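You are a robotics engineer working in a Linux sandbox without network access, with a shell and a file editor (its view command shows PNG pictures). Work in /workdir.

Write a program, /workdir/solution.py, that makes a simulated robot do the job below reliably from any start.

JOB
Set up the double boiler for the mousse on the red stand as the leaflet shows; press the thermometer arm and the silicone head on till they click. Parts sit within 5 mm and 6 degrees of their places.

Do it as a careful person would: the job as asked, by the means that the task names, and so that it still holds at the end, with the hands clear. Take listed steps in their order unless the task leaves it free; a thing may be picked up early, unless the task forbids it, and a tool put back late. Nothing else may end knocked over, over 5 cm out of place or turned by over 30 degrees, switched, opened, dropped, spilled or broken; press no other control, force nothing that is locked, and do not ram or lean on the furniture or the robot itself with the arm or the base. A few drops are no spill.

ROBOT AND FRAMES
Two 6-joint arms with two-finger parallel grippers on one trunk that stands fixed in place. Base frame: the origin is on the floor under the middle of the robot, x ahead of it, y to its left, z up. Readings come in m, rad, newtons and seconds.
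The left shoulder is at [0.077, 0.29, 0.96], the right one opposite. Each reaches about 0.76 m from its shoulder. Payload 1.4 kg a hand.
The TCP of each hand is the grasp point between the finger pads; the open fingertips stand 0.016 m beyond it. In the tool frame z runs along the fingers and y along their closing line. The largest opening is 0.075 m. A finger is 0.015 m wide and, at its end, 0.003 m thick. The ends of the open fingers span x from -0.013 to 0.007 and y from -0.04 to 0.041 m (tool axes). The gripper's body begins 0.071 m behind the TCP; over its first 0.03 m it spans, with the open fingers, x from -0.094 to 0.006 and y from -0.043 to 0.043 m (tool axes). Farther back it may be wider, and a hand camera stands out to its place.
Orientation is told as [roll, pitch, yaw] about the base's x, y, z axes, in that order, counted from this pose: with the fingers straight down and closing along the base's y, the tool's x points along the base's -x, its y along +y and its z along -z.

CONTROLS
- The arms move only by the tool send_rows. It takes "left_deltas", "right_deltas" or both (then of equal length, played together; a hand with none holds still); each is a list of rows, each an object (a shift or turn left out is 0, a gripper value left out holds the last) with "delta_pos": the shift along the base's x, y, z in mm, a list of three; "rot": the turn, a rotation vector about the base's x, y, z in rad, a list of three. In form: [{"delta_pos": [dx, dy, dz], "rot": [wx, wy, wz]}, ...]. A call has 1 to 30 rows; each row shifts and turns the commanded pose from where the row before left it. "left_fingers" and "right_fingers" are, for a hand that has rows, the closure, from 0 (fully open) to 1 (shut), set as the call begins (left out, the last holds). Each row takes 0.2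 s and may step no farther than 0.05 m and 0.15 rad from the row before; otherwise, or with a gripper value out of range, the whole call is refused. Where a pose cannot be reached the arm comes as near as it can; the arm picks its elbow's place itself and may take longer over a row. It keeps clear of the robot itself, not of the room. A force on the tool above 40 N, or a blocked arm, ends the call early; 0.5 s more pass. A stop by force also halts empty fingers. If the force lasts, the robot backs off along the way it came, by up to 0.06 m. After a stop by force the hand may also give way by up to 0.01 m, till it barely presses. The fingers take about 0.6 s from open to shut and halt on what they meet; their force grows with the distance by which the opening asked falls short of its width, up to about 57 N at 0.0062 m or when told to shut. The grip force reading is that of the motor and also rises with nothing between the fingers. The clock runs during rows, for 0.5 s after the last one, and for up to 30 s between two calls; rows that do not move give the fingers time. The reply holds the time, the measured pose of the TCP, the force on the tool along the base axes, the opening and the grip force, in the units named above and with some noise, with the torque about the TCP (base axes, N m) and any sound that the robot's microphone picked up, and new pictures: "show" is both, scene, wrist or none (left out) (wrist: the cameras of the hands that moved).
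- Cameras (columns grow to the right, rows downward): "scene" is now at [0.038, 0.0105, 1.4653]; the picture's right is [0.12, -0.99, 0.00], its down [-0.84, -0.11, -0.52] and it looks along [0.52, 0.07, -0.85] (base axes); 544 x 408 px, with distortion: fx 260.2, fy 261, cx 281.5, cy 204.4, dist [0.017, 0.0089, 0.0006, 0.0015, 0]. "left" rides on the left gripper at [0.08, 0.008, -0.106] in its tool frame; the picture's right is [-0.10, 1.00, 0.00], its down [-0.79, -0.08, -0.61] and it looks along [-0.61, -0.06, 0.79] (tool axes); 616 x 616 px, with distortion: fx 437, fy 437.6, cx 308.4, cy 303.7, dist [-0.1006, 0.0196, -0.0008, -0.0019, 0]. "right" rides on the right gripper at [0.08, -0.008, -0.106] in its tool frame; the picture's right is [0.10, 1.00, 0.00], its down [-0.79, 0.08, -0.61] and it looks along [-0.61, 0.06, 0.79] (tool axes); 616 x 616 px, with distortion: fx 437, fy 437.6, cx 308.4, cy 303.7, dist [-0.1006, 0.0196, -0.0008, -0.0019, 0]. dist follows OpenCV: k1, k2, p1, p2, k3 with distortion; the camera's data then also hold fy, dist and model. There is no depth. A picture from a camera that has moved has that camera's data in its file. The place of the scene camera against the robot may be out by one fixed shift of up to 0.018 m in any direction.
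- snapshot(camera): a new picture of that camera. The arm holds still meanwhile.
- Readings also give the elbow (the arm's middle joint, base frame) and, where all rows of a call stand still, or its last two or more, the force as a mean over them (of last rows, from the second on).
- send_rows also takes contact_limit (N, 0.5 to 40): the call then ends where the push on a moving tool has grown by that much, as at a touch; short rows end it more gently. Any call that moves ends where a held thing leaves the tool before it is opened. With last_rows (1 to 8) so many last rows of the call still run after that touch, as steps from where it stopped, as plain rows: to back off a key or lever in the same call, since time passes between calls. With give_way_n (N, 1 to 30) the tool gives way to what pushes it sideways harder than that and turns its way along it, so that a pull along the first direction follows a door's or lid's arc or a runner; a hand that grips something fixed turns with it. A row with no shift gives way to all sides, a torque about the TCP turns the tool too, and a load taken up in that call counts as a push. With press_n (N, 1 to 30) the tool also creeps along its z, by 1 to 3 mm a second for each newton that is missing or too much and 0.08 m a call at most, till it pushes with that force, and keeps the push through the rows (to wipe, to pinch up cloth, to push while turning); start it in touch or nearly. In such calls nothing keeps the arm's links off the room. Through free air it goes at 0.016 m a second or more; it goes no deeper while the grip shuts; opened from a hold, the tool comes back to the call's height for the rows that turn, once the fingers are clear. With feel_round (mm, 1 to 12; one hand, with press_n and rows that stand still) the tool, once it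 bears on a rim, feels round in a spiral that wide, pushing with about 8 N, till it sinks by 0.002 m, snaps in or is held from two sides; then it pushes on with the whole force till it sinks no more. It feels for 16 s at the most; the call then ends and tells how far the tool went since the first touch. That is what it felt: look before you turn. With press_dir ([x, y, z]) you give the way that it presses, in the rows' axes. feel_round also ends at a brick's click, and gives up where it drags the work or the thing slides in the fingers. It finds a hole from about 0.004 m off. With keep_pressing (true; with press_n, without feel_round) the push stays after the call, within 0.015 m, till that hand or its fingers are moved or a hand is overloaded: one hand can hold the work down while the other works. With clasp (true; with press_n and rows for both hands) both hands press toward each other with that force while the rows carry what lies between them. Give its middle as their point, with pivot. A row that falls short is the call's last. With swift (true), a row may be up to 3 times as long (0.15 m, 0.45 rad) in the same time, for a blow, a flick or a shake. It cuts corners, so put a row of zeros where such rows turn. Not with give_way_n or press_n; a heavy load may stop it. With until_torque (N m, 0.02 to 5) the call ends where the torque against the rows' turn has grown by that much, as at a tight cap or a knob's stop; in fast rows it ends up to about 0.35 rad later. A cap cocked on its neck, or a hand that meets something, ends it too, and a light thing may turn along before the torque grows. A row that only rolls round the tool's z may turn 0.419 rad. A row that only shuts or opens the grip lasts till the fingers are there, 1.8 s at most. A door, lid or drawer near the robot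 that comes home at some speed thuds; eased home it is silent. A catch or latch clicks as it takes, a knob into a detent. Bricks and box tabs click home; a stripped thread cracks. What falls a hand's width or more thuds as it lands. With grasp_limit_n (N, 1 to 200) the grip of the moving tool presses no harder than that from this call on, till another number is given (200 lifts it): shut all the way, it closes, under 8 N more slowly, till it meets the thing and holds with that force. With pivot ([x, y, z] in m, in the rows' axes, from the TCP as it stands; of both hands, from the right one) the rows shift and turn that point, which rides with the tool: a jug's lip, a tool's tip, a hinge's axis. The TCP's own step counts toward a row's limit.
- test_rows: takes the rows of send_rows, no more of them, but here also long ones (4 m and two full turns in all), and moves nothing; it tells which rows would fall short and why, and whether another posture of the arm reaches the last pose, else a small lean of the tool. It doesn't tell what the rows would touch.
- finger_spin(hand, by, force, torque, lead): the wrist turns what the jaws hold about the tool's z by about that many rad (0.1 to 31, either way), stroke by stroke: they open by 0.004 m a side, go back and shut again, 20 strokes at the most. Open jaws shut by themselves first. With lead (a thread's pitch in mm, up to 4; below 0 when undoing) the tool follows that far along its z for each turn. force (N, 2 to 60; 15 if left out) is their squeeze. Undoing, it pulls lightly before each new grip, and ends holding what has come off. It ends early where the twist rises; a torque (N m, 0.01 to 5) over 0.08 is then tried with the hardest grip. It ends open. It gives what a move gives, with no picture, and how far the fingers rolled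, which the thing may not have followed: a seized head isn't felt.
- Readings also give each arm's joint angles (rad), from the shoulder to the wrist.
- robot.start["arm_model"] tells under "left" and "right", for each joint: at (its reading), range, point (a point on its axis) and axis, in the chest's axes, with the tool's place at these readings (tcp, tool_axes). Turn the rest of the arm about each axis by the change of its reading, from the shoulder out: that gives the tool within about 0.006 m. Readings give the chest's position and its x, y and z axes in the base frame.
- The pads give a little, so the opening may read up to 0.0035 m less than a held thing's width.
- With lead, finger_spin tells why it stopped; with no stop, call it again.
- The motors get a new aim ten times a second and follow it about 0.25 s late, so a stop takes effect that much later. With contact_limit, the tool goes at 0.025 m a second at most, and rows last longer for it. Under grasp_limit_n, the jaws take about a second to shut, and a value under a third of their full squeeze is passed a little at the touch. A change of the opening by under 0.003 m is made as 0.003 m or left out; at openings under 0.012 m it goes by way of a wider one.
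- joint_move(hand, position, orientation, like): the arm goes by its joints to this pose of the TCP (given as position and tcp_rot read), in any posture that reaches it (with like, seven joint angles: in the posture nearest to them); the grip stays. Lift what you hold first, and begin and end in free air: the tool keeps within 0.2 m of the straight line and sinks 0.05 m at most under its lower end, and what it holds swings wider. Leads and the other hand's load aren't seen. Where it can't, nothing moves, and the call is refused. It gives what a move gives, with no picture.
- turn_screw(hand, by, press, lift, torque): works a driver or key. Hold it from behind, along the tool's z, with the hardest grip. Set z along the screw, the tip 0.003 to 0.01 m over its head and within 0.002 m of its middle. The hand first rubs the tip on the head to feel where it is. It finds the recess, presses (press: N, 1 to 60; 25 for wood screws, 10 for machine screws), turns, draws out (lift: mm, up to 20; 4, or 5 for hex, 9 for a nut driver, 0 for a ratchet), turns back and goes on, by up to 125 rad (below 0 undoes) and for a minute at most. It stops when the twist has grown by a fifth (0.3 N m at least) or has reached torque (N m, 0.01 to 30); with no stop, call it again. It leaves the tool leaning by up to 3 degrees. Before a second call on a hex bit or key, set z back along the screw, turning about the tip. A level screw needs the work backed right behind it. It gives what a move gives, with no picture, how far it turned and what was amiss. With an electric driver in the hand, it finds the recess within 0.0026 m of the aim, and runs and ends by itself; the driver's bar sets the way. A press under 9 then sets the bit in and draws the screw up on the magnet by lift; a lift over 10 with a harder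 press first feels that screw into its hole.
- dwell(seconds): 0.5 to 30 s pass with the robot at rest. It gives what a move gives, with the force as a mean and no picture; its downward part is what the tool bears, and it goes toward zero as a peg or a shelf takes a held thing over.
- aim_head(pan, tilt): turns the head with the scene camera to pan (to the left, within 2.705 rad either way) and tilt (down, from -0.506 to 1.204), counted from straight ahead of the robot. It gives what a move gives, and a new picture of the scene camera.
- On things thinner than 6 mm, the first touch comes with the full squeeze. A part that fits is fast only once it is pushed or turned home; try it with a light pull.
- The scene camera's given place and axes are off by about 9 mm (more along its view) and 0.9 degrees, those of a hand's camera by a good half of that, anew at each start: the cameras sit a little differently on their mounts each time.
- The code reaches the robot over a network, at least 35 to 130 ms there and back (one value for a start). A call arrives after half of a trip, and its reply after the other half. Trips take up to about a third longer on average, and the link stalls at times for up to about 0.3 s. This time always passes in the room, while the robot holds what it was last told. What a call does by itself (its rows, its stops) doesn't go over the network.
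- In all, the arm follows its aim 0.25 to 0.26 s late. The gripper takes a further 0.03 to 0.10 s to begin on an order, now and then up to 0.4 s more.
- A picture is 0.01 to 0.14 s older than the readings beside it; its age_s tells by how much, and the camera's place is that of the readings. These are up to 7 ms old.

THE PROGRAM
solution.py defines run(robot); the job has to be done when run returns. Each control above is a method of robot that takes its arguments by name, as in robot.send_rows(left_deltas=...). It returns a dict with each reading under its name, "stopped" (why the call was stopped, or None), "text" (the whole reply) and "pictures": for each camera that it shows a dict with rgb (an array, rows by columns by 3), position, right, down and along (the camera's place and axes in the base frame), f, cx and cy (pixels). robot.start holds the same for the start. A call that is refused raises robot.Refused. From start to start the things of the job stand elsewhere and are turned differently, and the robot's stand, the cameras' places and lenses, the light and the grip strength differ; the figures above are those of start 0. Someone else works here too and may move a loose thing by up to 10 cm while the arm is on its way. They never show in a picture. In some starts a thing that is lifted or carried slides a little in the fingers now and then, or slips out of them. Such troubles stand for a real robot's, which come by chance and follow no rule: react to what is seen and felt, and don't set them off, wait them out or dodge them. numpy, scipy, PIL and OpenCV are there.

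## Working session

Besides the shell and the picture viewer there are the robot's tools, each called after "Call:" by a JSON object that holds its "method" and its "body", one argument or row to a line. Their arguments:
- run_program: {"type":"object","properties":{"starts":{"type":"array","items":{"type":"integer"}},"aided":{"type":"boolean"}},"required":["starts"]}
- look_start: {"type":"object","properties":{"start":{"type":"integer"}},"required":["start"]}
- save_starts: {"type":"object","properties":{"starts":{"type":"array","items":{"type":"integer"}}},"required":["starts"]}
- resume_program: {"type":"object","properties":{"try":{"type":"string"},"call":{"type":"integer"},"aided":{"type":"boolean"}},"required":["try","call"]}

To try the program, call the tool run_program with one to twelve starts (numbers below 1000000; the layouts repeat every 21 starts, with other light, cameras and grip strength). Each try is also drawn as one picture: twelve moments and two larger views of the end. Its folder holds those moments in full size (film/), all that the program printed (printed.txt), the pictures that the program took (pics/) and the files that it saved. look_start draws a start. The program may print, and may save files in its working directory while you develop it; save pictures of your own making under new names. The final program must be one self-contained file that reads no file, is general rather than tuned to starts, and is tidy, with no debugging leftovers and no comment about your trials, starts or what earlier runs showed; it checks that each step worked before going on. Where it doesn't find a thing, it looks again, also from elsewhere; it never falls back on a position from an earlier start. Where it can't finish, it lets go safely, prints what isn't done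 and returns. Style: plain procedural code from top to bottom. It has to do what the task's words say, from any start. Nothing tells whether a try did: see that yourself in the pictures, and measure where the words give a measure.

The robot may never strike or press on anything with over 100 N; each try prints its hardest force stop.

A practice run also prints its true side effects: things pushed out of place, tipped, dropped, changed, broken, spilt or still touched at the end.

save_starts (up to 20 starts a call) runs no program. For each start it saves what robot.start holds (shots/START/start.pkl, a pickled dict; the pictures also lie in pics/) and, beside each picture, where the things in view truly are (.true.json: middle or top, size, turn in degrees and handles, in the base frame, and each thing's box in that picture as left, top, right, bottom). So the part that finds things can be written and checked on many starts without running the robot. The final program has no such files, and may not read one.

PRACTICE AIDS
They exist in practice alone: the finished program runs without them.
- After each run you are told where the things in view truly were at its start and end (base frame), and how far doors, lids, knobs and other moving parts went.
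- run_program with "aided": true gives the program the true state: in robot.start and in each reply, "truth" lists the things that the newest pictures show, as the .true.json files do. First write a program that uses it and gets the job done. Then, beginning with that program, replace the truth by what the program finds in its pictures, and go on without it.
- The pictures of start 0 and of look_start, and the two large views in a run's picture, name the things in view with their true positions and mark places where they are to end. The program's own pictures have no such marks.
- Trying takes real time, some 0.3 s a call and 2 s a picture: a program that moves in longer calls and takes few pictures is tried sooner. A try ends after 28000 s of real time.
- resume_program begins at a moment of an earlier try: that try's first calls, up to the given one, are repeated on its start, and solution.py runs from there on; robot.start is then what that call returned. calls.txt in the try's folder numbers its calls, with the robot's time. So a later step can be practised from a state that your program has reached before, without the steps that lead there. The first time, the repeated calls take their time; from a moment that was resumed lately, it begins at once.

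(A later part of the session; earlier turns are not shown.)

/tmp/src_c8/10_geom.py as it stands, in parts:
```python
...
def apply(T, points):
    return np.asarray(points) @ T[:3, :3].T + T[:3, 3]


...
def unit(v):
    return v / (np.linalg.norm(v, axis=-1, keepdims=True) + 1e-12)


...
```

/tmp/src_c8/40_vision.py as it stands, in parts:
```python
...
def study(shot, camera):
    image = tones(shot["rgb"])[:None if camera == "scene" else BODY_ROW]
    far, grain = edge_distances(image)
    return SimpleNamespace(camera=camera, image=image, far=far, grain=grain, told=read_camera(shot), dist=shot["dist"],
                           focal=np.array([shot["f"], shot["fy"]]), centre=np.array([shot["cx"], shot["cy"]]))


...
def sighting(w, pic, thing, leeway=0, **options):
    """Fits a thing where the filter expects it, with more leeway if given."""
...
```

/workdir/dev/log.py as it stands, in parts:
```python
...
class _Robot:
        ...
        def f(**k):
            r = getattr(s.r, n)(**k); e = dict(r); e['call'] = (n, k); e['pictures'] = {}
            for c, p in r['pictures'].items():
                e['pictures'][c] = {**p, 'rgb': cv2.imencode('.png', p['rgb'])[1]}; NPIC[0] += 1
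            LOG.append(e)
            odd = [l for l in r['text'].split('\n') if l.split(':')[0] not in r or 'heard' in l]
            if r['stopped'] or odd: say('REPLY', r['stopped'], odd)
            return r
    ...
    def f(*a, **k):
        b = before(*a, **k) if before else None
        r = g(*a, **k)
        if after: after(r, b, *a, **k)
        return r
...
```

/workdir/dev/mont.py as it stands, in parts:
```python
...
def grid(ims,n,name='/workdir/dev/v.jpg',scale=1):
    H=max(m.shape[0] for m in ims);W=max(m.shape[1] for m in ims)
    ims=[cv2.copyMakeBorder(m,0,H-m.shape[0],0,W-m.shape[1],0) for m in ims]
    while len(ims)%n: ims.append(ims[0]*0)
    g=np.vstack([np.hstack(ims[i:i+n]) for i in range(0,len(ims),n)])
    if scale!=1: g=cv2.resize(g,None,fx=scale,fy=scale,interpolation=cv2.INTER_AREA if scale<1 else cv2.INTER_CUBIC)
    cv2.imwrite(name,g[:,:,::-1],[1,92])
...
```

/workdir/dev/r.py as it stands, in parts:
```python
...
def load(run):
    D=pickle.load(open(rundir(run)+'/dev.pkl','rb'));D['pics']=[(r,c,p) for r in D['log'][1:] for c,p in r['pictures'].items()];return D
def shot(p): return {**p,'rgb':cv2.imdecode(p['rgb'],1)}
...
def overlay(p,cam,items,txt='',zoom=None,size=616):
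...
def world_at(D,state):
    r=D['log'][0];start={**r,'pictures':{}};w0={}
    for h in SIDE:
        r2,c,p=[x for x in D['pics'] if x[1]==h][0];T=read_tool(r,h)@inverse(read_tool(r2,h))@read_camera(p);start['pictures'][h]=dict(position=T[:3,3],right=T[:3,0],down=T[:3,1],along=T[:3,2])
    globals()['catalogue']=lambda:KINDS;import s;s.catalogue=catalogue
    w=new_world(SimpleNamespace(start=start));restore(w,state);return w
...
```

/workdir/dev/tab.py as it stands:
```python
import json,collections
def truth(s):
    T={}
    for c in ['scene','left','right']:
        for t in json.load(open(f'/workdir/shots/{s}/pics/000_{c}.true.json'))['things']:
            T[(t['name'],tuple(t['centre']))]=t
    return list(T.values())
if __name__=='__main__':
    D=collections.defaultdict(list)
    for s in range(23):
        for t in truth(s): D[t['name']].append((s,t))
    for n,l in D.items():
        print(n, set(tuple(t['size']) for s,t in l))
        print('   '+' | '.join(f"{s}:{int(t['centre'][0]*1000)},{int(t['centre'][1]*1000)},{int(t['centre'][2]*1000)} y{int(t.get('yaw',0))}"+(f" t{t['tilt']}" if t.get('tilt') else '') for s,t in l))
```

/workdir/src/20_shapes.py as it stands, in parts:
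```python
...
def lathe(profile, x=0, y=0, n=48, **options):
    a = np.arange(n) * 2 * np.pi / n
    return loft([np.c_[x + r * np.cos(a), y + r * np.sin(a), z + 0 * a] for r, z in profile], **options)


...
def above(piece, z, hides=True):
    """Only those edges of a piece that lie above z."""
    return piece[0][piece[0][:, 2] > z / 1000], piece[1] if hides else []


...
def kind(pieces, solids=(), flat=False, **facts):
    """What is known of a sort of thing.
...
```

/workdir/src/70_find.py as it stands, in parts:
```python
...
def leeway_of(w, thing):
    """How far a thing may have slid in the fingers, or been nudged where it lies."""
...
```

```bash
cd /workdir; cat src/70_find.py
```

```text
# ---------------------------------------------------------------- finding the things

def fixtures(w):
    """The known things that stay where they are."""
    return [thing for thing in known(w) if thing.name not in w.steps]


def leeway_of(w, thing):
    """How far a thing may have slid in the fingers, or been nudged where it lies."""
    if thing.hand:
        return doubt(thing.pose, FINGERTIP, np.eye(3), [0.004, 0.0007, 0.004, 0.05, 0.1, 0.04])
    height = 0.002 if thing.kind.vessel or thing.on_stand else 0.006
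    tilt, confined = (0.03, 40) if thing.kind.vessel else (0.004 / thing.kind.radius, 3)
    spread = [0.008, 0.008, height, tilt, tilt, 0.1] if thing.kind.grips else [0.006, 0.006, 0, 0, 0, 0.03]
    return doubt(pose_of(w, thing), middle_of(w, thing), np.eye(3), spread) / (confined if thing.on_stand else 1)


def watch(w, pics, *things):
    """Follows the fixtures and the given things in pictures. Gives how much was seen of the last one."""
    for thing in fixtures(w) + [thing for thing in things if thing.name in w.steps]:
        if thing.name == "leaflet":
            loosen(w, thing, leeway_of(w, thing) / 9)
        least = 0.1 if thing.name == "stand" else 0.2 if thing.name in w.steps else 0.35
        thing.seen = sum(observe(w, pic, thing, leeway_of(w, thing), least=least) for pic in pics)
        if len(pics) > 1 and thing.name in w.steps:
            observe(w, pics[0], thing, least=least)
        if abs(thing.seen) > 0.18 and not thing.hand:
            thing.missed = thing.seen < 0
    return things[-1].seen if things else 0


def sample(image, pixels):
    return cv2.remap(image, pixels.astype("f4").reshape(-1, *pixels.shape[-2:]), None, cv2.INTER_LINEAR).squeeze()


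def note_grey(w, pic):
    """Notes how a camera shows the bare table round the stand; colours are told against that."""
    points = apply(w.things["stand"].pose, np.mgrid[-0.2:0.2:0.015, -0.23:0.4:0.015, 0:1].reshape(3, -1).T)
    points = points[distances(gather(solids_of(w, known(w))), points).min(0) > 0.015]
    points = apply(inverse(camera_pose(w, pic)), points)
    w.greys[pic.camera] += list(sample(pic.image, project(pic, points))[in_sight(pic, points, blockers(w, pic))])


def colours_at(w, pic, pixels):
    return sample(pic.image, pixels) - np.median(w.greys[pic.camera] or pic.image[::8, ::8].reshape(-1, 3), axis=0)


def suits(shape, colours):
    spread = [0.45, 0.07, 0.07] + np.abs(shape.colour) * [0, 0.3, 0.35]
    return 1 / (1 + (((colours - shape.colour) / spread) ** 2).sum(-1) ** 2)


def halo(points, gap):
    """Sixteen points that lie just outside some points of a plane."""
    ways = np.array([rz(a)[:2, 0] for a in np.arange(16) * np.pi / 8])
    return points[(points @ ways.T).argmax(0)] + gap * ways


def unclaimed(w, pic, thing, points):
    """Which points (camera axes) are in sight with no other known thing close behind them."""
    camera = camera_pose(w, pic)
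    down = -points @ camera[2, :3]
    return in_sight(pic, points * (np.minimum(camera[2, 3] - TABLE, down + 0.012) / down)[:, None], blockers(w, pic, thing))


def explained(w, pic, but):
    """A mask of the picture that is 1 along the outlines of the other things that have been found."""
    mask = np.zeros(pic.image.shape[:2], "f4")
    for thing in known(w):
        if thing is not but and max(thing.merits, default=0) > 0.7:
            T = inverse(camera_pose(w, pic)) @ pose_of(w, thing)
            edges = showing(thing.kind, inverse(T)[:3, 3])
            edges = edges[in_sight(pic, apply(T, edges[:, :3]))]
            ends = edges[:, None, :3] + (edges[:, 3:6] * edges[:, 13:])[:, None] * [[-1], [1]]
            cv2.polylines(mask, list(project(pic, apply(T, ends)).round().astype("i4")), False, 1, 4)
    return mask


def stencil(w, pic, shape, T, level):
    """Where a shape's outline, core and surround show on a level plane, and which map is to be read for each point."""
    camera = camera_pose(w, pic)
    eye = camera[:3, 3]
    edges = showing(shape, apply(inverse(T), eye))[::2]
    _, normals, lengths, _ = imaged(pic, edges, inverse(camera) @ T)
    shares = lengths * (normals @ np.linalg.inv(normals.T * lengths @ normals / lengths.sum() + np.eye(2) / 10) * normals).sum(1)
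    k = np.searchsorted(np.cumsum(shares) / shares.sum(), (np.arange(60) + 0.5) / 60)
    ways = np.round(np.arctan2(normals[k, 1], normals[k, 0]) / np.pi * WAYS) % WAYS
    rays = apply(T, np.vstack([edges[k, :3], shape.core[:20]])) - eye
    points = (eye + rays * (level - eye[2]) / rays[:, 2:])[:, :2]
    return np.vstack([points, halo(points, 0.005)]), np.r_[ways, [WAYS] * 20, [WAYS + 1] * 16]


def likely_poses(w, pic, thing, rest, mask):
    """Slides a thing's outline over the whole table at every turn; gives scores and frames of the best spots."""
    shape, cell, tile, rim = thing.kind, 0.002, 60, 300
    level = apply(lying(shape, rest, 0, 0, 0, TABLE + shape.floor), shape.points)[:, 2].mean()
    grid = np.moveaxis(np.mgrid[:360 if shape.grips else 540, :660, :1][..., 0], 0, -1) * cell + [0.18, -0.64, level]
    points = apply(inverse(camera_pose(w, pic)), grid)
    free = unclaimed(w, pic, thing, points[1::3, 1::3].reshape(-1, 3)).reshape(-1, 220).repeat(3, 0).repeat(3, 1)
    pixels, slack = project(pic, points), 0.8 + 0.0014 * pic.focal[0] / np.linalg.norm(points, axis=2)
    near = np.stack([1 / (1 + (sample(far, pixels) / slack) ** 2) for far in pic.far])
    colour, plain = suits(shape, colours_at(w, pic, pixels)), suits(shape, np.zeros(3))
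    near *= 1 - 0.6 * sample(mask, pixels)
    maps = np.concatenate([near - 0.6 * near.mean(0) - 0.12, (1 - 0.8 * plain) * np.array([colour - 0.5, 0.2 - colour])])
    maps = np.pad((maps * free).astype("f4"), [(0, 0), (rim, rim), (rim, rim)])
    reached = np.hypot(grid[..., 0] - 0.06, np.abs(grid[..., 1]) - 0.3) < 0.77 + (not shape.grips)
    span = shape.yaws / (shape.turns if rest % 180 == 0 else 1)
    scores, yaws = np.zeros((2, *free.shape), "f4")
    margin = int(0.25 * shape.radius / cell)
    coloured = np.pad((colour + 0.5 * plain > 0.4) & free & reached, margin)
    for i, j in np.ndindex(grid.shape[0] // tile, grid.shape[1] // tile):
        part = np.s_[i * tile:(i + 1) * tile, j * tile:(j + 1) * tile]
        if coloured[i * tile:(i + 1) * tile + 2 * margin, j * tile:(j + 1) * tile + 2 * margin].sum() < 20:
            continue
        middle = grid[part].mean((0, 1))[:2]
        for yaw in np.linspace(-span, span, int(2 * span * min(shape.radius, 0.15) / 0.006) + 1, endpoint=False):
            spots, layers = stencil(w, pic, shape, lying(shape, rest, yaw, *middle, TABLE + shape.floor), level)
            cells = np.c_[layers, np.clip(((spots - middle) / cell).round(), -rim, rim) + rim + [i * tile, j * tile]]
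            score = sum(maps[k, a:a + tile, b:b + tile] for k, a, b in cells.astype(int).tolist()) / 60
            yaws[part][score > scores[part]] = yaw
            scores[part] = np.maximum(scores[part], score)
    peaks = (scores == cv2.dilate(scores, np.ones((19, 19), np.uint8))) & (scores > 0.15) & reached
    return [(score, lying(shape, rest, yaw, x, y, TABLE + shape.floor))
            for score, yaw, (x, y, _) in sorted(zip(scores[peaks], yaws[peaks], grid[peaks].tolist()))[-12:]]


def come_to_rest(w, thing, T, eye):
    """Moves a frame along the line of sight until the thing lies on the table or on a board."""
    boards = supports(w) if thing.kind.grips else gather([table_solid()])
    ray = unit(eye - apply(T, thing.kind.middle))
    points = apply(T, np.vstack([thing.kind.points, thing.kind.core]))
    for rise in np.arange(0, 0.023, 0.001) - thing.kind.floor:
        if distances(boards, points + rise * ray / ray[2]).min() > -0.0005:
            return shifted(T, rise * ray / ray[2])
    return T


def tipped(w, thing, T, eye):
    """For each board whose edge a thing hangs over, its frame when it has tipped down onto the table."""
    points, frames = apply(T, thing.kind.points) * [1, 1, 0], []
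    for board in fixtures(w):
        beyond = distances(gather(solids_of(w, [board])[:1]), points + TABLE * UP)[0]
        if board.kind.flat and beyond.min() < 0 and beyond.max() > 0.01:
            axis = np.cross(UP, unit(np.linalg.lstsq(points - points.mean(0), beyond, rcond=None)[0]))
            R = Rotation.from_rotvec(axis * min(0.009 / beyond.max(), 0.42)).as_matrix()
            frames.append(come_to_rest(w, thing, shifted(turned(T, R, apply(T, thing.kind.middle)), -0.003 * UP), eye))
    return frames


def merit_of(w, pic, thing, found, mask):
    """How surely a fit shows the thing: by its outline, above all where that matches least, and by its colour."""
    shape = thing.kind
    core = apply(found.T, shape.core)
    free = unclaimed(w, pic, thing, core)
    inside = suits(shape, colours_at(w, pic, project(pic, core))) @ free / max(free.sum(), 0.5 * found.share * len(core))
    around = suits(shape, colours_at(w, pic, halo(project(pic, apply(found.T, shape.points)), 5))).mean()
    plain = suits(shape, np.zeros(3))
    flaws = 0.6 * max(0.6 - inside - 0.55 * plain * free.mean(), 0) + 0.4 * max(around - 0.15 - plain, 0)
    others = gather([table_solid(-0.01)] + solids_of(w, [other for other in known(w) if other is not thing and sure(other)]))
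    flaws += min((distances(others, apply(camera_pose(w, pic), core)).min(0) < -0.002).mean(), 0.2)
    flaws += 0.6 * max(found.hits @ sample(mask, found.pixels) - 0.05, 0)
    hidden = 1 - max(found.share, in_sight(pic, core, blockers(w, pic, thing)).mean())
    flaws += (0.25 if shape.radius > 0.15 else 0.7) * hidden ** 2
    return 0.6 * found.match + 0.4 * found.weakest - flaws


def heading_of(shape, T):
    """Where a utensil or a board points; these look much the same when turned end for end."""
    return T[:3, 2] if shape.floor else shape.flat * T[:3, 0]


def spot(w, pic, thing, least, guesses=()):
    """Searches a picture for a thing; if it is found with more than the least merit, its place is noted.

    In doubt, a thing lies in its usual way, and points as it was last known to.
    """
    shape, eye, mask = thing.kind, camera_pose(w, pic)[:3, 3], explained(w, pic, thing)
    unusual = 0.03 if thing.handled or shape.rests[0] else 0.12
    scored = [(score - unusual * (i > 0), i, T) for i, rest in enumerate(shape.rests)
              for score, T in likely_poses(w, pic, thing, rest, mask)]
    scored.sort(key=lambda entry: -entry[0])
    poses = [(0, T) for T in guesses] + [(i, come_to_rest(w, thing, T, eye)) for score, i, T in scored[:12]
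                                         if score > scored[0][0] - 0.15]
    poses += [(i, turned(T, rz(np.pi), apply(T, shape.middle))) for i, T in poses[:3] if shape.floor or shape.turns == 1]
    tilt = 0.005
    if shape.grips and not shape.vessel:
        tilt = 0.004 / shape.radius
        poses += [(i, pose) for i, T in poses for pose in tipped(w, thing, T, eye)]
    before, best = (thing.pose, thing.on_stand, w.P.copy()), None
    for i, T in poses:
        middle = apply(T, shape.middle)
        spread = (doubt(T, middle, np.eye(3), [0.003, 0.003, 0.0007, tilt, tilt, 0.005 / shape.radius])
                  + doubt(T, middle, turn_onto(UP, unit(eye - middle)), [0, 0, 0.004 * (tilt > 0.01), 0, 0, 0]))
        set_pose(w, thing, T, spread)
        found = sighting(w, pic, thing, least=0.42 if shape.radius > 0.06 else 0.65)
        if found and found.surprise < 25:
            merit = merit_of(w, pic, thing, found, mask) - unusual * (i > 0)
            merit -= 0.07 * (heading_of(shape, T) @ thing.heading < 0)
            if merit > least:
                least, best = merit, (T, spread, found)
    thing.pose, thing.on_stand, w.P = before
    if best:
        T, spread, found = best
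        anywhere = doubt(T, apply(T, shape.middle), np.eye(3), [0.1, 0.1, 0, 0, 0, 0.15])
        set_pose(w, thing, T, spread + anywhere)
        narrow, wide = [found.information + np.linalg.inv(found.covariance + more) for more in (0, anywhere)]
        correct(w, found.A, found.covariance + anywhere, np.linalg.solve(wide, narrow @ found.change), found.information)
        thing.merits = [] if pic.camera == "scene" and shape.grips else [least]
    return bool(best)


def forget(thing):
    thing.pose, thing.merits = None, []


def sure(thing):
    return sum(sorted(thing.merits)[-2:]) > 1.5 or sum(sorted(thing.merits)[-3:]) > 1.95


def take_stock(w, pic, wanted):
    """Checks what is known against a picture, and searches it for the wanted things that aren't sure yet."""
    for thing in known(w):
        large = thing.kind.radius > 0.15
        if thing.name == "leaflet":
            loosen(w, thing, leeway_of(w, thing) / 9)
        observe(w, pic, thing, None if sure(thing) and thing.kind.vessel else leeway_of(w, thing), least=0.15 if large else 0.5)
        found = thing in wanted and sighting(w, pic, thing, tries=0, least=0.42 if thing.kind.radius > 0.06 else 0.65)
        if found:
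            thing.merits.append(merit_of(w, pic, thing, found, explained(w, pic, thing)))
            if not sure(thing) and np.mean(thing.merits) < 0.5:
                forget(thing)
    for thing in wanted:
        if not sure(thing) and max(thing.merits, default=0) < 0.87:
            guesses = [goal_of(w, thing)] if thing.handled else []
            if thing.name == "thermometer" and w.things["rest"].pose is not None:
                guesses.append(w.things["rest"].pose @ frame(HOLDER))
            spot(w, pic, thing, max(np.mean(thing.merits or [0]) + 0.04, 0.58), guesses)


def look_down(w, point, distance, but=None):
    """A hand's picture of a point from about straight above, or at least from well aside the direction `but`."""
    def liking(rays, q):
        return 6 * rays[:, 2] + 0.5 * q[:, 5] ** 2 + (0 if but is None else 25 * np.maximum(rays @ but - 0.8, 0))

    return look(w, SIDE, point, distance, (0, 0.9), liking=liking)


def confirm(w, wanted):
    """Looks closely at each thing that isn't sure yet; what isn't there is forgotten again."""
    for thing in wanted:
        ray = None
        for _ in range(3):
            if thing.pose is not None and not sure(thing):
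                point = middle_of(w, thing)
                pic = look_down(w, point, np.array([0.27, 0.33]) + thing.kind.radius, ray)
                if pic:
                    ray = unit(point - camera_pose(w, pic)[:3, 3])
                    take_stock(w, pic, wanted)
        if not sure(thing):
            forget(thing)


def overview(w, wanted):
    """Takes the arms out of the scene camera's way, and searches its picture for things."""
    for hand in SIDE:
        park(w, hand)
    pic = photograph(w, "scene")[0]
    for thing in wanted:
        if thing.pose is None and spot(w, pic, thing, 0.5) and thing.name == "stand":
            note_grey(w, pic)


def sweep(w, wanted, thorough=False):
    """Goes over the table with the hands' cameras until the wanted things are found."""
    for side in (1, -1):
        for x, y in [(-0.15, 0.11), (-0.15, 0.34), (0.12, 0.34), (0.1, 0.13)]:
            if thorough or any(thing.pose is None for thing in wanted):
                point = apply(w.centre, [x, side * y, 0]) + w.rng.normal(0, [0.015, 0.015, 0])
                pic = look_down(w, point, (0.36, 0.42))
                if pic:
                    take_stock(w, pic, wanted)


def find(w, wanted):
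    """Searches for things, first in the scene camera's picture, then all over the table."""
    for search in (overview, sweep, sweep, None):
        confirm(w, wanted)
        if search and any(thing.pose is None for thing in wanted):
            search(w, wanted)


def look_round(w, thing, *beside):
    """Looks at a thing from one side after another until it is plain whether it is there; True if it is."""
    point, rays, seen = middle_of(w, thing), [], 0

    def liking(new, q):
        return 2 * new[:, 2] + sum(15 * np.maximum(new @ ray - 0.7, 0) for ray in rays)

    for _ in range(3):
        distance = np.array([0.19, 0.27]) + 1.2 * thing.kind.radius
        pic = abs(seen) < 0.7 and look(w, SIDE, point, distance, (0.2, 1), liking=liking, but=[thing.name])
        if pic:
            rays.append(unit(point - camera_pose(w, pic)[:3, 3]))
            seen += watch(w, [pic], *beside, thing)
    return seen > 0


def find_again(w, thing):
    """Makes sure of a thing that was missed. While it is sought, the hands keep above the height of its top."""
    if thing.lost or not look_round(w, thing):
        lost = [other for other in known(w) if other is thing or (other.on_stand and thing.name == "stand")]
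        top = max(apply(pose_of(w, other), other.kind.points)[:, 2].max() for other in lost) - TABLE
        point, before = np.r_[middle_of(w, thing)[:2], TABLE + 0.02], (thing.pose, thing.on_stand)
        w.clutter = 0.11 if thing.kind.grips else max(top, 0.11)
        thing.heading = heading_of(thing.kind, pose_of(w, thing))
        forget(thing)
        try:
            pic = look_down(w, point, np.array([0.3, 0.37]) + thing.kind.radius)
            if pic:
                take_stock(w, pic, [thing])
            find(w, [thing])
        finally:
            w.clutter, found = 0, thing.pose is not None
            if not found:
                thing.pose, thing.on_stand = before
        if not found and (thing.kind.grips or thing.name == "stand"):
            thing.missed = thing.lost = True
            raise Setback(f"the {thing.name} is not to be seen")
    thing.missed = False


def check_fixtures(w):
    for thing in fixtures(w):
        if thing.missed:
            find_again(w, thing)


def calibrate(w, hand):
    """Learns an arm's errors by looking at the stand from four postures that differ as much as they can."""
    stand, postures = w.things["stand"], []

    def liking(rays, q):
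        return -1.5 * np.min([np.linalg.norm(q - other, axis=1) for other in postures], axis=0, initial=2)

    for _ in range(6):
        pic = look(w, [hand], apply(stand.pose, 0.03 * UP), (0.3, 0.42), (0.2, 1 if postures else 0.6), liking=liking)
        if pic and not postures:
            observe_fingers(w, pic)
        found = pic and sighting(w, pic, stand, tries=6)
        if found and found.match > 0.66 and found.surprise < 35:
            correct(w, found.A, found.covariance, found.change, found.information)
            note_grey(w, pic)
            postures.append(w.arms[hand].q)
        if len(postures) == 4:
            park(w, hand)
            return True
    return False


def survey(w):
    """Finds the stand and the leaflet, calibrates both arms on the stand and finds all other things."""
    for hand in SIDE:
        observe_fingers(w, study(w.robot.start["pictures"][hand], hand))
    aim_here(w, w.robot.start)
    stand, leaflet, *others = w.things.values()
    x, P = w.x, w.P
    for pan, tilt in [(0, 0.85), (0.3, 0.95), (-0.3, 0.95), (0, 1)]:
        w.x, w.P = x.copy(), P.copy()
        for thing in known(w):
            forget(thing)
        overview(w, [thing for thing in w.things.values() if not thing.kind.grips])
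        if stand.pose is not None and leaflet.pose is not None and all(calibrate(w, hand) for hand in SIDE):
            break
        w.robot.aim_head(pan=pan, tilt=tilt)
    else:
        raise Setback("the stand or the leaflet is not to be seen")
    w.centre = stand.pose
    sweep(w, others, thorough=True)
    for _ in range(3):
        find(w, others)
    points = np.vstack([apply(pose_of(w, thing), thing.kind.points) for thing in known(w)])
    w.left_limit = max(w.left_limit, points[:, 1].max() + 0.02)
    w.clutter, w.table = 0, ConvexHull(points[:, :2]).equations
    lacking = [name for name in w.steps if w.things[name].pose is None]
    if lacking:
        raise Setback("not to be seen: " + ", ".join(lacking))
    for thing in known(w):
        thing.first = pose_of(w, thing)
```

```bash
cd /workdir; cat src/80_skills.py src/90_run.py; cat dev/g5.py dev/q10.py
```

```text
# ---------------------------------------------------------------- picking and placing

def opening(w, hand, thing, T, grip):
    """The opening that shares the free room fairly between the thing and its neighbours."""
    room, q = surroundings(w, hand, [thing.name], sink=0.007), within_range(w, hand, T)
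    widths = np.minimum(grip.width + np.array([0.006, 0.009, 0.012, 0.016, 0.02, 0.026]), OPEN)
    return float(max(widths, key=lambda b: min((b - grip.width) / 2, 1.5 * clearance(room, hand, q, tool_balls(hand, b)))))


def way_out(w, hand, T, width):
    """The direction in which the open hand comes clear best from a grip."""
    room, balls = surroundings(w, hand, sink=0.008), tool_balls(hand, width)

    def crowding(way):
        postures = [within_range(w, hand, shifted(T, d * way)) for d in (0.01, 0.02, HOVER, 0.05)]
        return sum(np.exp(-clearance(room, hand, q, balls) / 0.006) + max(0.56 - q[2], 0) for q in postures)

    return min([UP, unit(UP - T[:3, 2]), -T[:3, 2]], key=crowding)


def work_fingers(w, hand, width, force):
    """Opens or shuts the fingers at rest; False if that was stopped."""
    return send(w, {hand: [{"delta_pos": [0, 0, 0]}] * 6}, **closure(hand, width), grasp_limit_n=force)["whole"]


def ease(w, hand):
    """Takes all push off an arm."""
    drive(w, hand, [true_joints(w, hand)] * 2, carried=0)


def release(w, hand, thing, grip):
    """Opens the fingers and draws the hand clear."""
    arm = w.arms[hand]
    ease(w, hand)
    if arm.held:
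        pose, arm.held = pose_of(w, thing), None
        set_pose(w, thing, pose, doubt(pose, pose[:3, 3], np.eye(3), [0.002] * 3 + [0.03] * 3))
    T = tool_pose(w, hand)
    width = opening(w, hand, thing, T, grip)
    work_fingers(w, hand, width, 200)
    drive_freely(w, hand, line(w, hand, shifted(T, 0.05 * way_out(w, hand, T, width)), 0.005))


def grip_frame(w, thing, move, gap=0.008):
    """Where the tool has to be to grip a thing: short of touching what it lies on, and well down a thin utensil."""
    pose = nearest_alike(thing, pose_of(w, thing), move.start)
    T, balls = pose @ move.grip.tool, tool_balls(move.hand, move.grip.width + gap)
    spare = (distances(supports(w), apply(T, balls[:, :3])) - balls[:, 3]).min()
    sunk = min(distances(supports(w), apply(pose, thing.kind.points)).min(), 0)
    deeper = np.clip(spare - 0.002, 0, 0.003) if thing.kind.floor else np.clip(spare - sunk, -0.004, 0)
    return shifted(T, deeper * pose[:3, :3] @ move.grip.down)


def pick(w, thing, move):
    """Goes over a thing, looks at it twice on the way down, and grips it."""
    hand, grip = move.hand, move.grip
    arm, w.heard = w.arms[hand], ""
    park(w, OTHER[hand])
    planned = T = grip_frame(w, thing, move)
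    width = opening(w, hand, thing, T, grip)
    way = way_out(w, hand, T, width)
    for height, fingers in [(0.09, OPEN), (HOVER, max(width, 0.04))]:
        travel(w, hand, over(w, hand, T, way, height, tool_balls(hand, fingers)), **closure(hand, fingers))
        watch(w, photograph(w, hand), thing)
        if thing.missed:
            w.mishaps.append(T)
            raise Setback(f"the {thing.name} is not where it was")
        T, room = grip_frame(w, thing, move), work_rooms(w, thing)[0][hand]
        gap = clearance(room, hand, within_range(w, hand, T), tool_balls(hand, grip.width + 0.008))
        change = np.linalg.norm(untwist(inverse(planned) @ T) * [1, 1, 1, 0.06, 0.06, 0.06])
        if change > 0.015 or gap < min(move.gap - 0.003, -0.001):
            raise Setback(f"the {thing.name} lies differently")
    settle(w, hand, shifted(T, HOVER * way), FINGERTIP, 0.0015, relent=0.4)
    drive_freely(w, hand, line(w, hand, shifted(T, 0.003 * way), 0.005), **closure(hand, width))
    settle(w, hand, T, FINGERTIP, 0.001, 0.0008, relent=0.5)
    if grip.width < 0.004:
        T = grip_frame(w, thing, move, 0)
        drive(w, hand, [within_range(w, hand, T)] * 4, **closure(hand, 0.008))
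    off = miss(w, hand, T, FINGERTIP)
    if off[2] > 0.002:
        ease(w, hand)
    shut = np.linalg.norm(off) < 0.006 and off[2] < 0.004 and work_fingers(w, hand, 0, thing.kind.squeeze)
    if not (shut and max(grip.width - 0.007, 0.0003) < arm.width < grip.width + 0.005):
        w.mishaps.append(T)
        release(w, hand, thing, grip)
        thing.missed = True
        raise Setback(f"the fingers did not get hold of the {thing.name}")
    origin = nearest_alike(thing, pose_of(w, thing), move.start)
    pose = twist(untwist(inverse(tool_pose(w, hand)) @ origin @ grip.tool) * [1, 0, 1, 0, 1, 0]) @ inverse(grip.tool)
    set_pose(w, thing, pose, doubt(pose, FINGERTIP, np.eye(3), [0.0015, 0.0007, 0.0015, 0.03, 0.03, 0.03]), hand)
    loosen(w, thing, doubt(np.eye(4), grip.centre, np.eye(3), [0] * 5 + [grip.swing]))
    thing.handled = True
    arm.held, arm.grip, arm.hold_width, arm.origin = thing, grip, arm.width, origin


def lift(w, thing):
    """Raises a thing straight up, out of whatever it stands in; looks how it sits in the fingers, and ahead."""
    hand, pose, error = thing.hand, pose_of(w, thing), place_error(w, thing)
    depth = thing.kind.lead - error[2] if np.linalg.norm(error[:2]) < 0.02 else 0
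    if thing.name == "thermometer" and pose[2, 2] > 0.9:
        depth = max(depth, TABLE + HOLDER[2] + thing.kind.lead - pose[2, 3])
    drive_freely(w, hand, line(w, hand, shifted(tool_pose(w, hand), (0.015 + max(depth, 0.02)) * UP), 0.006))
    check_hold(w, hand)
    watch(w, photograph(w, hand), thing)
    watch(w, photograph(w, "scene"))


def second_view(w, hand, point, directions, but):
    """Takes a hand to where it sees a point from the side, if it can from another side than it did before."""
    def liking(rays, q):
        return sum(2.5 * (unit(rays[:, :2]) @ unit(d[:2])) ** 2 for d in directions[-2:]) - 1.5 * rays[:, 2]

    for distance, slant in [((0.19, 0.26), (0.6, 1.25)), ((0.22, 0.4), (0.3, 1.4))]:
        q = viewpoints(w, hand, point, distance, slant, liking, but)[0]
        if q is not None:
            travel(w, hand, q, **closure(hand, OPEN))
            directions.append(point - (tool_pose(w, hand) @ camera_mount(w, hand))[:3, 3])
            return


def line_up(w, thing, directions):
    """Brings a held thing just over its place, as seen from its own hand and from two sides by the other one."""
    hand, kind = thing.hand, thing.kind
    stand, base, seen, misses = w.things["stand"], w.things[w.steps[thing.name][0]], 0, 0
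    for i in range(6):
        if i < 2 or not seen:
            second_view(w, OTHER[hand], apply(goal_of(w, thing), (kind.lead + 0.012) * UP), directions, [thing.name])
        seen += watch(w, photograph(w, hand, OTHER[hand]), base, thing) > 0 and max(stand.seen, base.seen) > 0
        check_hold(w, hand)
        if stand.missed:
            seen, misses = 0, misses + 1
            if misses == 2:
                break
            continue
        T = raised(home_of(w, thing), kind.lead + (0.006 if seen else 0.02)) @ inverse(thing.pose)
        off = miss(w, hand, T, thing.pose[:3, 3])
        if i and seen and np.linalg.norm(off[:2]) < kind.play * (1 + i / 4) and off[2] < 0.005:
            break
        if not settle(w, hand, T, thing.pose[:3, 3], kind.play) and i:
            return False
    return seen > 0


def sink(w, thing, place, height, push):
    """Lowers a held thing to a height over a place, leaning on it if it stays above; gives the height reached."""
    hand = thing.hand
    path = line(w, hand, raised(place, height) @ inverse(thing.pose), 0.004)
    drive(w, hand, path)
    if height == 0 or (pose_of(w, thing) - place)[2, 3] > height + 0.003:
        drive(w, hand, path[-1:] * 3, push=np.linspace(push / 3, push, 3), carried=0.5)
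    check_hold(w, hand)
    return (pose_of(w, thing) - place)[2, 3]


def press_home(w, thing, home):
    """Presses a held thing down and eases off again, a little harder each time, until a click is heard."""
    for force in (17, 21, 25, 29):
        if "snap" not in w.heard:
            halfway = raised(home, max((pose_of(w, thing) - home)[2, 3], 0) / 2) @ inverse(thing.pose)
            stroke = force * np.array([0.15, 0.3, 0.6, 0.8, 1, 1, 1, 1, 1, 0.7, 0.4, 0.1, 0])
            drive(w, thing.hand, [within_range(w, thing.hand, halfway)] * len(stroke), push=stroke, carried=0)


def set_upright(w, thing):
    """Stands a held utensil straight in its socket, turned a little so that it has less play to lean in."""
    hand = thing.hand
    ease(w, hand)
    pose, point = pose_of(w, thing), apply(thing.pose, w.arms[hand].grip.centre)
    socket = nearest_alike(thing, goal_of(w, w.things["spatula handle"] if thing.kind.clicks else thing), pose)
    T, turn = tool_pose(w, hand), untwist(inverse(socket) @ pose)[5]
    T = shifted(T, -socket[:3, :2] @ apply(inverse(socket) @ T, point)[:2])
    settle(w, hand, turned(T, rz(np.copysign(thing.kind.snug, turn) - turn), apply(T, point)), point, 0.0012, 0.003, relent=0.25)
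    work_fingers(w, hand, 0, 1)


def lay_down(w, thing, place):
    hand = thing.hand
    arm = w.arms[hand]
    travel(w, hand, over(w, hand, place @ inverse(thing.pose), UP, 0.025, moving_balls(w, hand)))
    watch(w, photograph(w, hand), thing)
    settle(w, hand, raised(place, 0.012) @ inverse(thing.pose), FINGERTIP, 0.002, relent=0.4)
    sink(w, thing, place, 0, 1.5)
    release(w, hand, thing, arm.grip)
    thing.missed = thing.lost = abs(tilt_of(place) - thing.kind.rests[0]) > 20


def carry(w, thing):
    """Takes a held thing over its place, in the turn in which it goes in best."""
    hand = thing.hand
    way = ways_to_put(w, thing, as_held=True).get((hand, HELD))
    if not way:
        raise Setback(f"the place of the {thing.name} is out of reach in this grip")
    T = way.pose @ inverse(thing.pose)
    travel(w, hand, over(w, hand, T, UP, thing.kind.lead + 0.025, moving_balls(w, hand)))
    w.arms[hand].bound = [within_range(w, hand, T)]


def enter(w, thing):
    """Carries a lifted thing to its place and starts it into it. If the stand is gone, it waits aside meanwhile."""
    hand, lead, directions = thing.hand, thing.kind.lead, []
    aside = true_joints(w, hand)
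    for _ in range(3):
        carry(w, thing)
        if line_up(w, thing, directions):
            if sink(w, thing, home_of(w, thing), max(lead - 0.011, 0), 3) < max(lead - 0.005, 0.004):
                return
        w.arms[hand].bound = []
        park(w, OTHER[hand])
        loosen(w, thing, 2 * leeway_of(w, thing))
        lift(w, thing)
        if w.things["stand"].missed:
            travel(w, hand, aside)
        check_fixtures(w)
    w.mishaps.append(home_of(w, thing) @ inverse(thing.pose))
    raise Setback(f"the {thing.name} does not go in")


def seat(w, thing):
    """Lowers a held thing all the way into its place, presses it home if it has to click, lets go and looks at it."""
    hand, kind, home = thing.hand, thing.kind, home_of(w, thing)
    arm = w.arms[hand]
    thing.pressed = can_press(thing, arm.grip)
    if thing.pressed:
        press_home(w, thing, home)
    elif kind.lead > 0.01:
        sink(w, thing, home, 0, kind.press)
    thing.clicked = kind.clicks and "snap" in w.heard
    if kind.floor:
        set_upright(w, thing)
    release(w, hand, thing, arm.grip)
    arm.bound = []
    thing.allowed = min(thing.allowed + 0.12, 1)
    beside = [other for other in known(w) if other.on_stand and other is not thing
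              and (other.kind is kind or other.name == w.steps[thing.name][0])]
    thing.missed = watch(w, photograph(w, hand, OTHER[hand]), *beside, thing) < 0.4 or not sits(w, thing)
# ---------------------------------------------------------------- the job

def is_done(w, thing):
    return thing.on_stand and not thing.missed and sits(w, thing)


def free_hands(w):
    """After a setback: lays a held thing down, at worst where it came from, and takes the hands up out of the way."""
    for hand, arm in w.arms.items():
        arm.bound = []
        for last in (False, False, True):
            try:
                if arm.held:
                    lift(w, arm.held)
                    lay_down(w, arm.held, arm.origin if last else choose_move(w, arm.held, True, arm.origin).stop)
                T = tool_pose(w, hand)
                if T[2, 3] < TABLE + 0.15:
                    travel(w, hand, over(w, hand, T, UP, TABLE + 0.19 - T[2, 3], moving_balls(w, hand)))
            except Setback as setback:
                print(setback)


def handle(w, thing, early):
    """Takes a part in hand once: to press it home, to put it in its place, or to lay it down for a better grip."""
    press = choose_press(w, thing)
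    move = press or choose_move(w, thing, early)
    pick(w, thing, move)
    if not press:
        lift(w, thing)
        check_fixtures(w)
        stop = choose_move(w, thing, early, move.stop).stop
        if stop is not None:
            lay_down(w, thing, stop)
            return
        enter(w, thing)
    seat(w, thing)


def bring(w, thing, early=False):
    """Works on a part until it is seen to sit in its place or, if early, until it lies within easy reach."""
    for _ in range(10):
        try:
            check_fixtures(w)
            if thing.missed:
                find_again(w, thing)
            if is_done(w, thing) or thing.clicked:
                return
            handle(w, thing, early)
            if early:
                return
        except Setback as setback:
            print(setback)
            free_hands(w)
            thing.missed = True
            if thing.hand:
                break
    raise Setback(f"the {thing.name} could not be put in its place")


def assemble(w):
    """Goes through the leaflet's steps. Parts that earlier ones would shut in are fetched forward first."""
    parts = [w.things[name] for name in w.steps]
    order_chunks(w)
    for thing in parts:
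        if least_cost(ways_to_pick(w, thing, True)) > max(least_cost(ways_to_pick(w, thing)) + 3, 7):
            bring(w, thing, early=True)
    for i, thing in enumerate(parts):
        for part in parts[i::-1]:
            if part.kind is thing.kind:
                bring(w, part)


def review(w):
    """Looks the whole set-up over, and sets right what has shifted since and bears no other part."""
    parts = [w.things[name] for name in w.steps]
    bearing = ["bowl"] + [base for base, _ in w.steps.values()]
    look_round(w, w.things["stand"], *parts)
    for thing in parts:
        thing.allowed = 1
        if not is_done(w, thing):
            thing.missed = not look_round(w, thing, w.things[w.steps[thing.name][0]])
        if not is_done(w, thing) and thing.name not in bearing:
            bring(w, thing)


def run(robot):
    w = new_world(robot)
    try:
        survey(w)
        assemble(w)
        review(w)
    except Setback as setback:
        print(setback)
    for hand in SIDE:
        try:
            park(w, hand)
        except Setback as setback:
            print(setback)
    left = [name for name in w.steps if not is_done(w, w.things[name])]
    print("Not done: " + ", ".join(left) if left else "The double boiler is set up.")
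# g5.py RUN name "[pics]" [rel-expr]: fit the TRUE pose (from truth) and run spot in pictures
from r import *
import s as S
D=load(sys.argv[1]);n=sys.argv[2];ims=[]
log=[];_m=S.merit_of
def mo(w,pic,t,f,mask): r=_m(w,pic,t,f,mask);log.append((r,f"{r:.2f}/{f.match:.2f}@{np.linalg.norm(apply(camera_pose(w,pic)@f.T,t.kind.middle)-apply(T,t.kind.middle))*1000:.0f}"));return r
S.merit_of=mo
for i in eval(sys.argv[3]):
    r,c,p=D['pics'][i];w=world_at(D,r['state']);pic=study(shot(p),c);t=w.things[n];forget(t);take_stock(w,pic,[])
    tr={}
    for e in D['log']:
        tr.update({NAME.get(u['name']):u for u in e.get('truth') or []})
        if e is r: break
    T=w.things['stand'].pose@inverse(truepose('stand',tr['stand']))@truepose(n,tr[n])
    if sys.argv[4:]: T=eval(sys.argv[4])
    set_pose(w,t,T,doubt(T,apply(T,t.kind.middle),np.eye(3),[.004]*3+[.04]*3))
    f=sighting(w,pic,t)
    if not f: continue
    a=f'true m{f.match:.2f} w{f.weakest:.2f} sh{f.share:.2f} merit {_m(w,pic,t,f,explained(w,pic,t)):.2f} {T[:3,:3]@f.change[:3]*1000}'
    forget(t);log.clear();take_stock(w,pic,[t])
    print(i,c[0],tr[n]['tilt'],a,'spot',*[x[1] for x in sorted(log)[::-1][:4]])
    ims.append(overlay(p,c,[(n,f.T,1)],str(i),zoom=0,size=330))
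grid(ims[:12],4)
# refit thermometer at logged pictures: match and depth error against truth
from r import *
rows=[]
for run in sys.argv[1:]:
    D=load(run)
    for i,(r,c,p) in enumerate(D['pics']):
        if c=='scene' or 'state' not in r or not any(e[0]==i and e[1]=='thermometer' and e[3]>.55 for e in D['ev']): continue
        tr=[t for t in r.get('truth') or [] if 'dial' in t['name']];w=world_at(D,r['state']);t=w.things['thermometer']
        if not tr or t.pose is None or np.linalg.norm(middle_of(w,t)-tr[0]['centre'])>.03: continue
        pic=study(shot(p),c);f=sighting(w,pic,t,leeway_of(w,t),least=.4)
        if not f: continue
        C=camera_pose(w,pic);d0=np.linalg.norm(apply(pose_of(w,t),[0,0,.11])-C[:3,3]);d1=np.linalg.norm(apply(f.T,[0,0,.11]))
        rows.append((t.hand==c,d0,-unit(f.T[:3,3]+.11*f.T[:3,2])@f.T[:3,2],f.match,f.weakest,(d1-d0)*1000))
R=np.array(rows)
for nm,m in [('held',R[:,0]>0),('near face-on',(R[:,0]==0)&(R[:,1]<.25)&(R[:,2]>.8)),('near side',(R[:,0]==0)&(R[:,1]<.25)&(R[:,2]<=.8)),('far face',(R[:,1]>.25)&(R[:,2]>.8)),('far side',(R[:,1]>.25)&(R[:,2]<=.8))]:
    print(nm,m.sum(),np.percentile(R[m,3],[10,50]),np.percentile(R[m,4],[10,50]),np.percentile(R[m,5],[5,50,95]))
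```

```bash
cd /workdir/dev; cat r.py | head -80; ls ../runs | tail -30; df -h /workdir | tail -1
```

```text
from s import *
def rundir(run):
    a=str(run).split('_');return sorted(glob.glob('/workdir/runs/%s_start%s'%('%03d'%int(a[0]) if a[0] else '*',a[1] if a[1:] else '*')))[-1]
def load(run):
    D=pickle.load(open(rundir(run)+'/dev.pkl','rb'));D['pics']=[(r,c,p) for r in D['log'][1:] for c,p in r['pictures'].items()];return D
def shot(p): return {**p,'rgb':cv2.imdecode(p['rgb'],1)}
KINDS=catalogue()
def overlay(p,cam,items,txt='',zoom=None,size=616):
    p=shot(p);pic=SimpleNamespace(dist=p['dist'],focal=np.array([p['f'],p['fy']]),centre=np.array([p['cx'],p['cy']]))
    U=[project(pic,apply(T,showing(KINDS[n] if isinstance(n,str) else n,inverse(T)[:3,3])[:,:3])) for n,T,_ in items]
    z,o=size/616,np.zeros(2)
    if zoom is not None and U:
        u=np.clip(U[zoom],0,615);z=np.clip(size*.8/(np.ptp(u,axis=0).max()+1),z,4);o=np.clip((u.min(0)+u.max(0))/2-size/2/z,0,616-size/z)
    m=cv2.warpAffine((255*(p['rgb']/255.)**.7).astype('u1'),np.array([[z,0,-z*o[0]],[0,z,-z*o[1]]]),(size,size),flags=cv2.INTER_CUBIC)
    for u,(n,T,q) in zip(U,items):
        for v in (u-o)*z: cv2.circle(m,tuple((np.clip(v,-99,999)*16).astype(int)),10,(0,255,0) if q>.55 else (255,0,255),-1,cv2.LINE_AA,4)
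    m=np.ascontiguousarray(m if cam=='scene' else m[::-1,::-1]);cv2.putText(m,txt,(5,20),0,.6,(255,255,0),2);return m
def world_at(D,state):
    r=D['log'][0];start={**r,'pictures':{}};w0={}
    for h in SIDE:
        r2,c,p=[x for x in D['pics'] if x[1]==h][0];T=read_tool(r,h)@inverse(read_tool(r2,h))@read_camera(p);start['pictures'][h]=dict(position=T[:3,3],right=T[:3,0],down=T[:3,1],along=T[:3,2])
    globals()['catalogue']=lambda:KINDS;import s;s.catalogue=catalogue
    w=new_world(SimpleNamespace(start=start));restore(w,state);return w
def restore(w,st,things=True):
    w.x[:66]=st['x'][:66];w.P[:66]=0;w.P[:,:66]=0;w.P[:66,:66]=st['P'][:66,:66]
    for h,a in st['arms'].items(): w.arms[h].__dict__.update(a)
    if things:
        w.P=st['P'].copy();w.__dict__.update(st['misc']);w.greys={c:list(g) for c,g in st.get('greys',w.greys).items()}
        for n,v in st['things'].items():
            t=w.things[n];t.pose,t.hand,t.merits=v[:3];t.__dict__.update(v[3] if v[3:] else {});t.merits=list(t.merits or []);t.first=getattr(t,'first',None) if getattr(t,'first',None) is not None else t.pose
            if t.hand: w.arms[t.hand].held=t
if __name__=='__main__':
    D=load(sys.argv[1]);ims=[];a=sys.argv[3:]+[None]*3
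    for i in eval(sys.argv[2]):
        r,c,p=D['pics'][i];it={}
        for e in D['ev']:
            if e[0]==i and (e[1] not in it or e[3]>it[e[1]][2]): it[e[1]]=e[1:]
        k=[j for j,n in enumerate(it) if a[2] and n.endswith(a[2])]
        ims.append(overlay(p,c,list(it.values()) if a[2]!='raw' else [],f'{i} {c}',zoom=k[0] if k else None,size=int(a[1] or 400)))
    grid(ims,int(a[0] or 4))
def at(run,c):
    D=load(run);return D,world_at(D,[e['state'] for e in D['log'][:c+1] if 'state' in e][-1])
def tru(D,c,name): return [(np.round(np.array(t['centre'])*1000,1),t['yaw'],t['tilt']) for t in D['log'][c].get('truth') or [] if name in t['name']]
026_start54
026_start62
027_start42
028_start42
028_start48
029_start42
030_start42
031_start52
032_start52
033_start52
034_start44
034_start45
034_start58
034_start61
034_start63
034_start69
034_start75
034_start83
035_start46
035_start49
035_start50
035_start51
035_start53
035_start55
035_start56
035_start57
035_start59
035_start60
035_start68
035_start84
/dev/vda        252G   13G   69G  16% /
```

```bash
cd /workdir/dev; cat > q11.py <<'E'
# zoomed face-on thermometer pictures with overlay of the new fit
from r import *
ims=[]
for run in sys.argv[1:]:
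    D=load(run);k=0
    for i,(r,c,p) in enumerate(D['pics']):
        if c=='scene' or 'state' not in r or not any(e[0]==i and e[1]=='thermometer' and e[3]>.55 for e in D['ev']): continue
        w=world_at(D,r['state']);t=w.things['thermometer']
        if t.pose is None: continue
        pic=study(shot(p),c);f=sighting(w,pic,t,leeway_of(w,t),least=.4)
        if not f: continue
        cs=-unit(f.T[:3,3]+.11*f.T[:3,2])@f.T[:3,2]
        if cs>.8 and k<6:
            k+=1
            d=np.linalg.norm(apply(f.T,[0,0,.11]))
            dial=kind([lathe([(19.4,104),(19.4,114)]),above(lathe([(17.8, 113), (17.8, 114)]), 113.9, False)])
            ims.append(overlay(p,c,[(dial,f.T,1)],f'{run} {i} {d:.2f} m{f.match:.2f}',zoom=0,size=300))
grid(ims[:12],4)
E
python3 q11.py 34_61 35_46; sed -n 1,40p s.py | cut -c1-200
```

```text
import glob,sys,pickle,time
sys.path.insert(0,'/workdir/dev')
for _f in sorted(glob.glob('/workdir/src/*.py')): exec(compile(open(_f).read(),_f,'exec'))
from tab import truth
from mont import pics,grid
np.set_printoptions(precision=2,suppress=True,linewidth=200)
NAME={'pot stand':'stand','small steel pot':'pot','small glass bowl':'bowl','yolk cup':'cup','chocolate chunk':'chunk','thermometer arm':'thermometer arm','dial thermometer':'thermometer','spatula han
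def truepose(k,t):
    y=np.radians(t['yaw']);R=rz(y+np.pi/2);mid=np.array([0,0,t['size'][2]/2])
    if k in('spatula handle','silicone head','beech spatula'): R=R@ry(np.radians(t['tilt']))
    if k=='thermometer arm': mid[1]=.0385
    if k=='thermometer': R=rz(y)@ry(np.radians(t['tilt']))
    return frame(t['centre']-R@mid,R)
def true_world(s):
    w=new_world(SimpleNamespace(start=pickle.load(open(f'/workdir/shots/{s}/start.pkl','rb'))));n=0
    for t in truth(s):
        k=NAME.get(t['name'])
        if k=='chunk': n+=1;k=f'chunk {n}'
        if k: w.things[k].pose=truepose(k,t)
    if w.things['leaflet'].pose is None: w.things['leaflet'].pose=shifted(w.things['stand'].pose,[.245,0,0])
    w.clutter=0;P=np.vstack([apply(t.pose,t.kind.points) for t in known(w)]);w.left_limit=max(.42,P[:,1].max()+.02);w.table=ConvexHull(P[:,:2]).equations
    for t in known(w): t.first=t.pose
    for h in SIDE: w.arms[h].q=parked(h)
    return w
```

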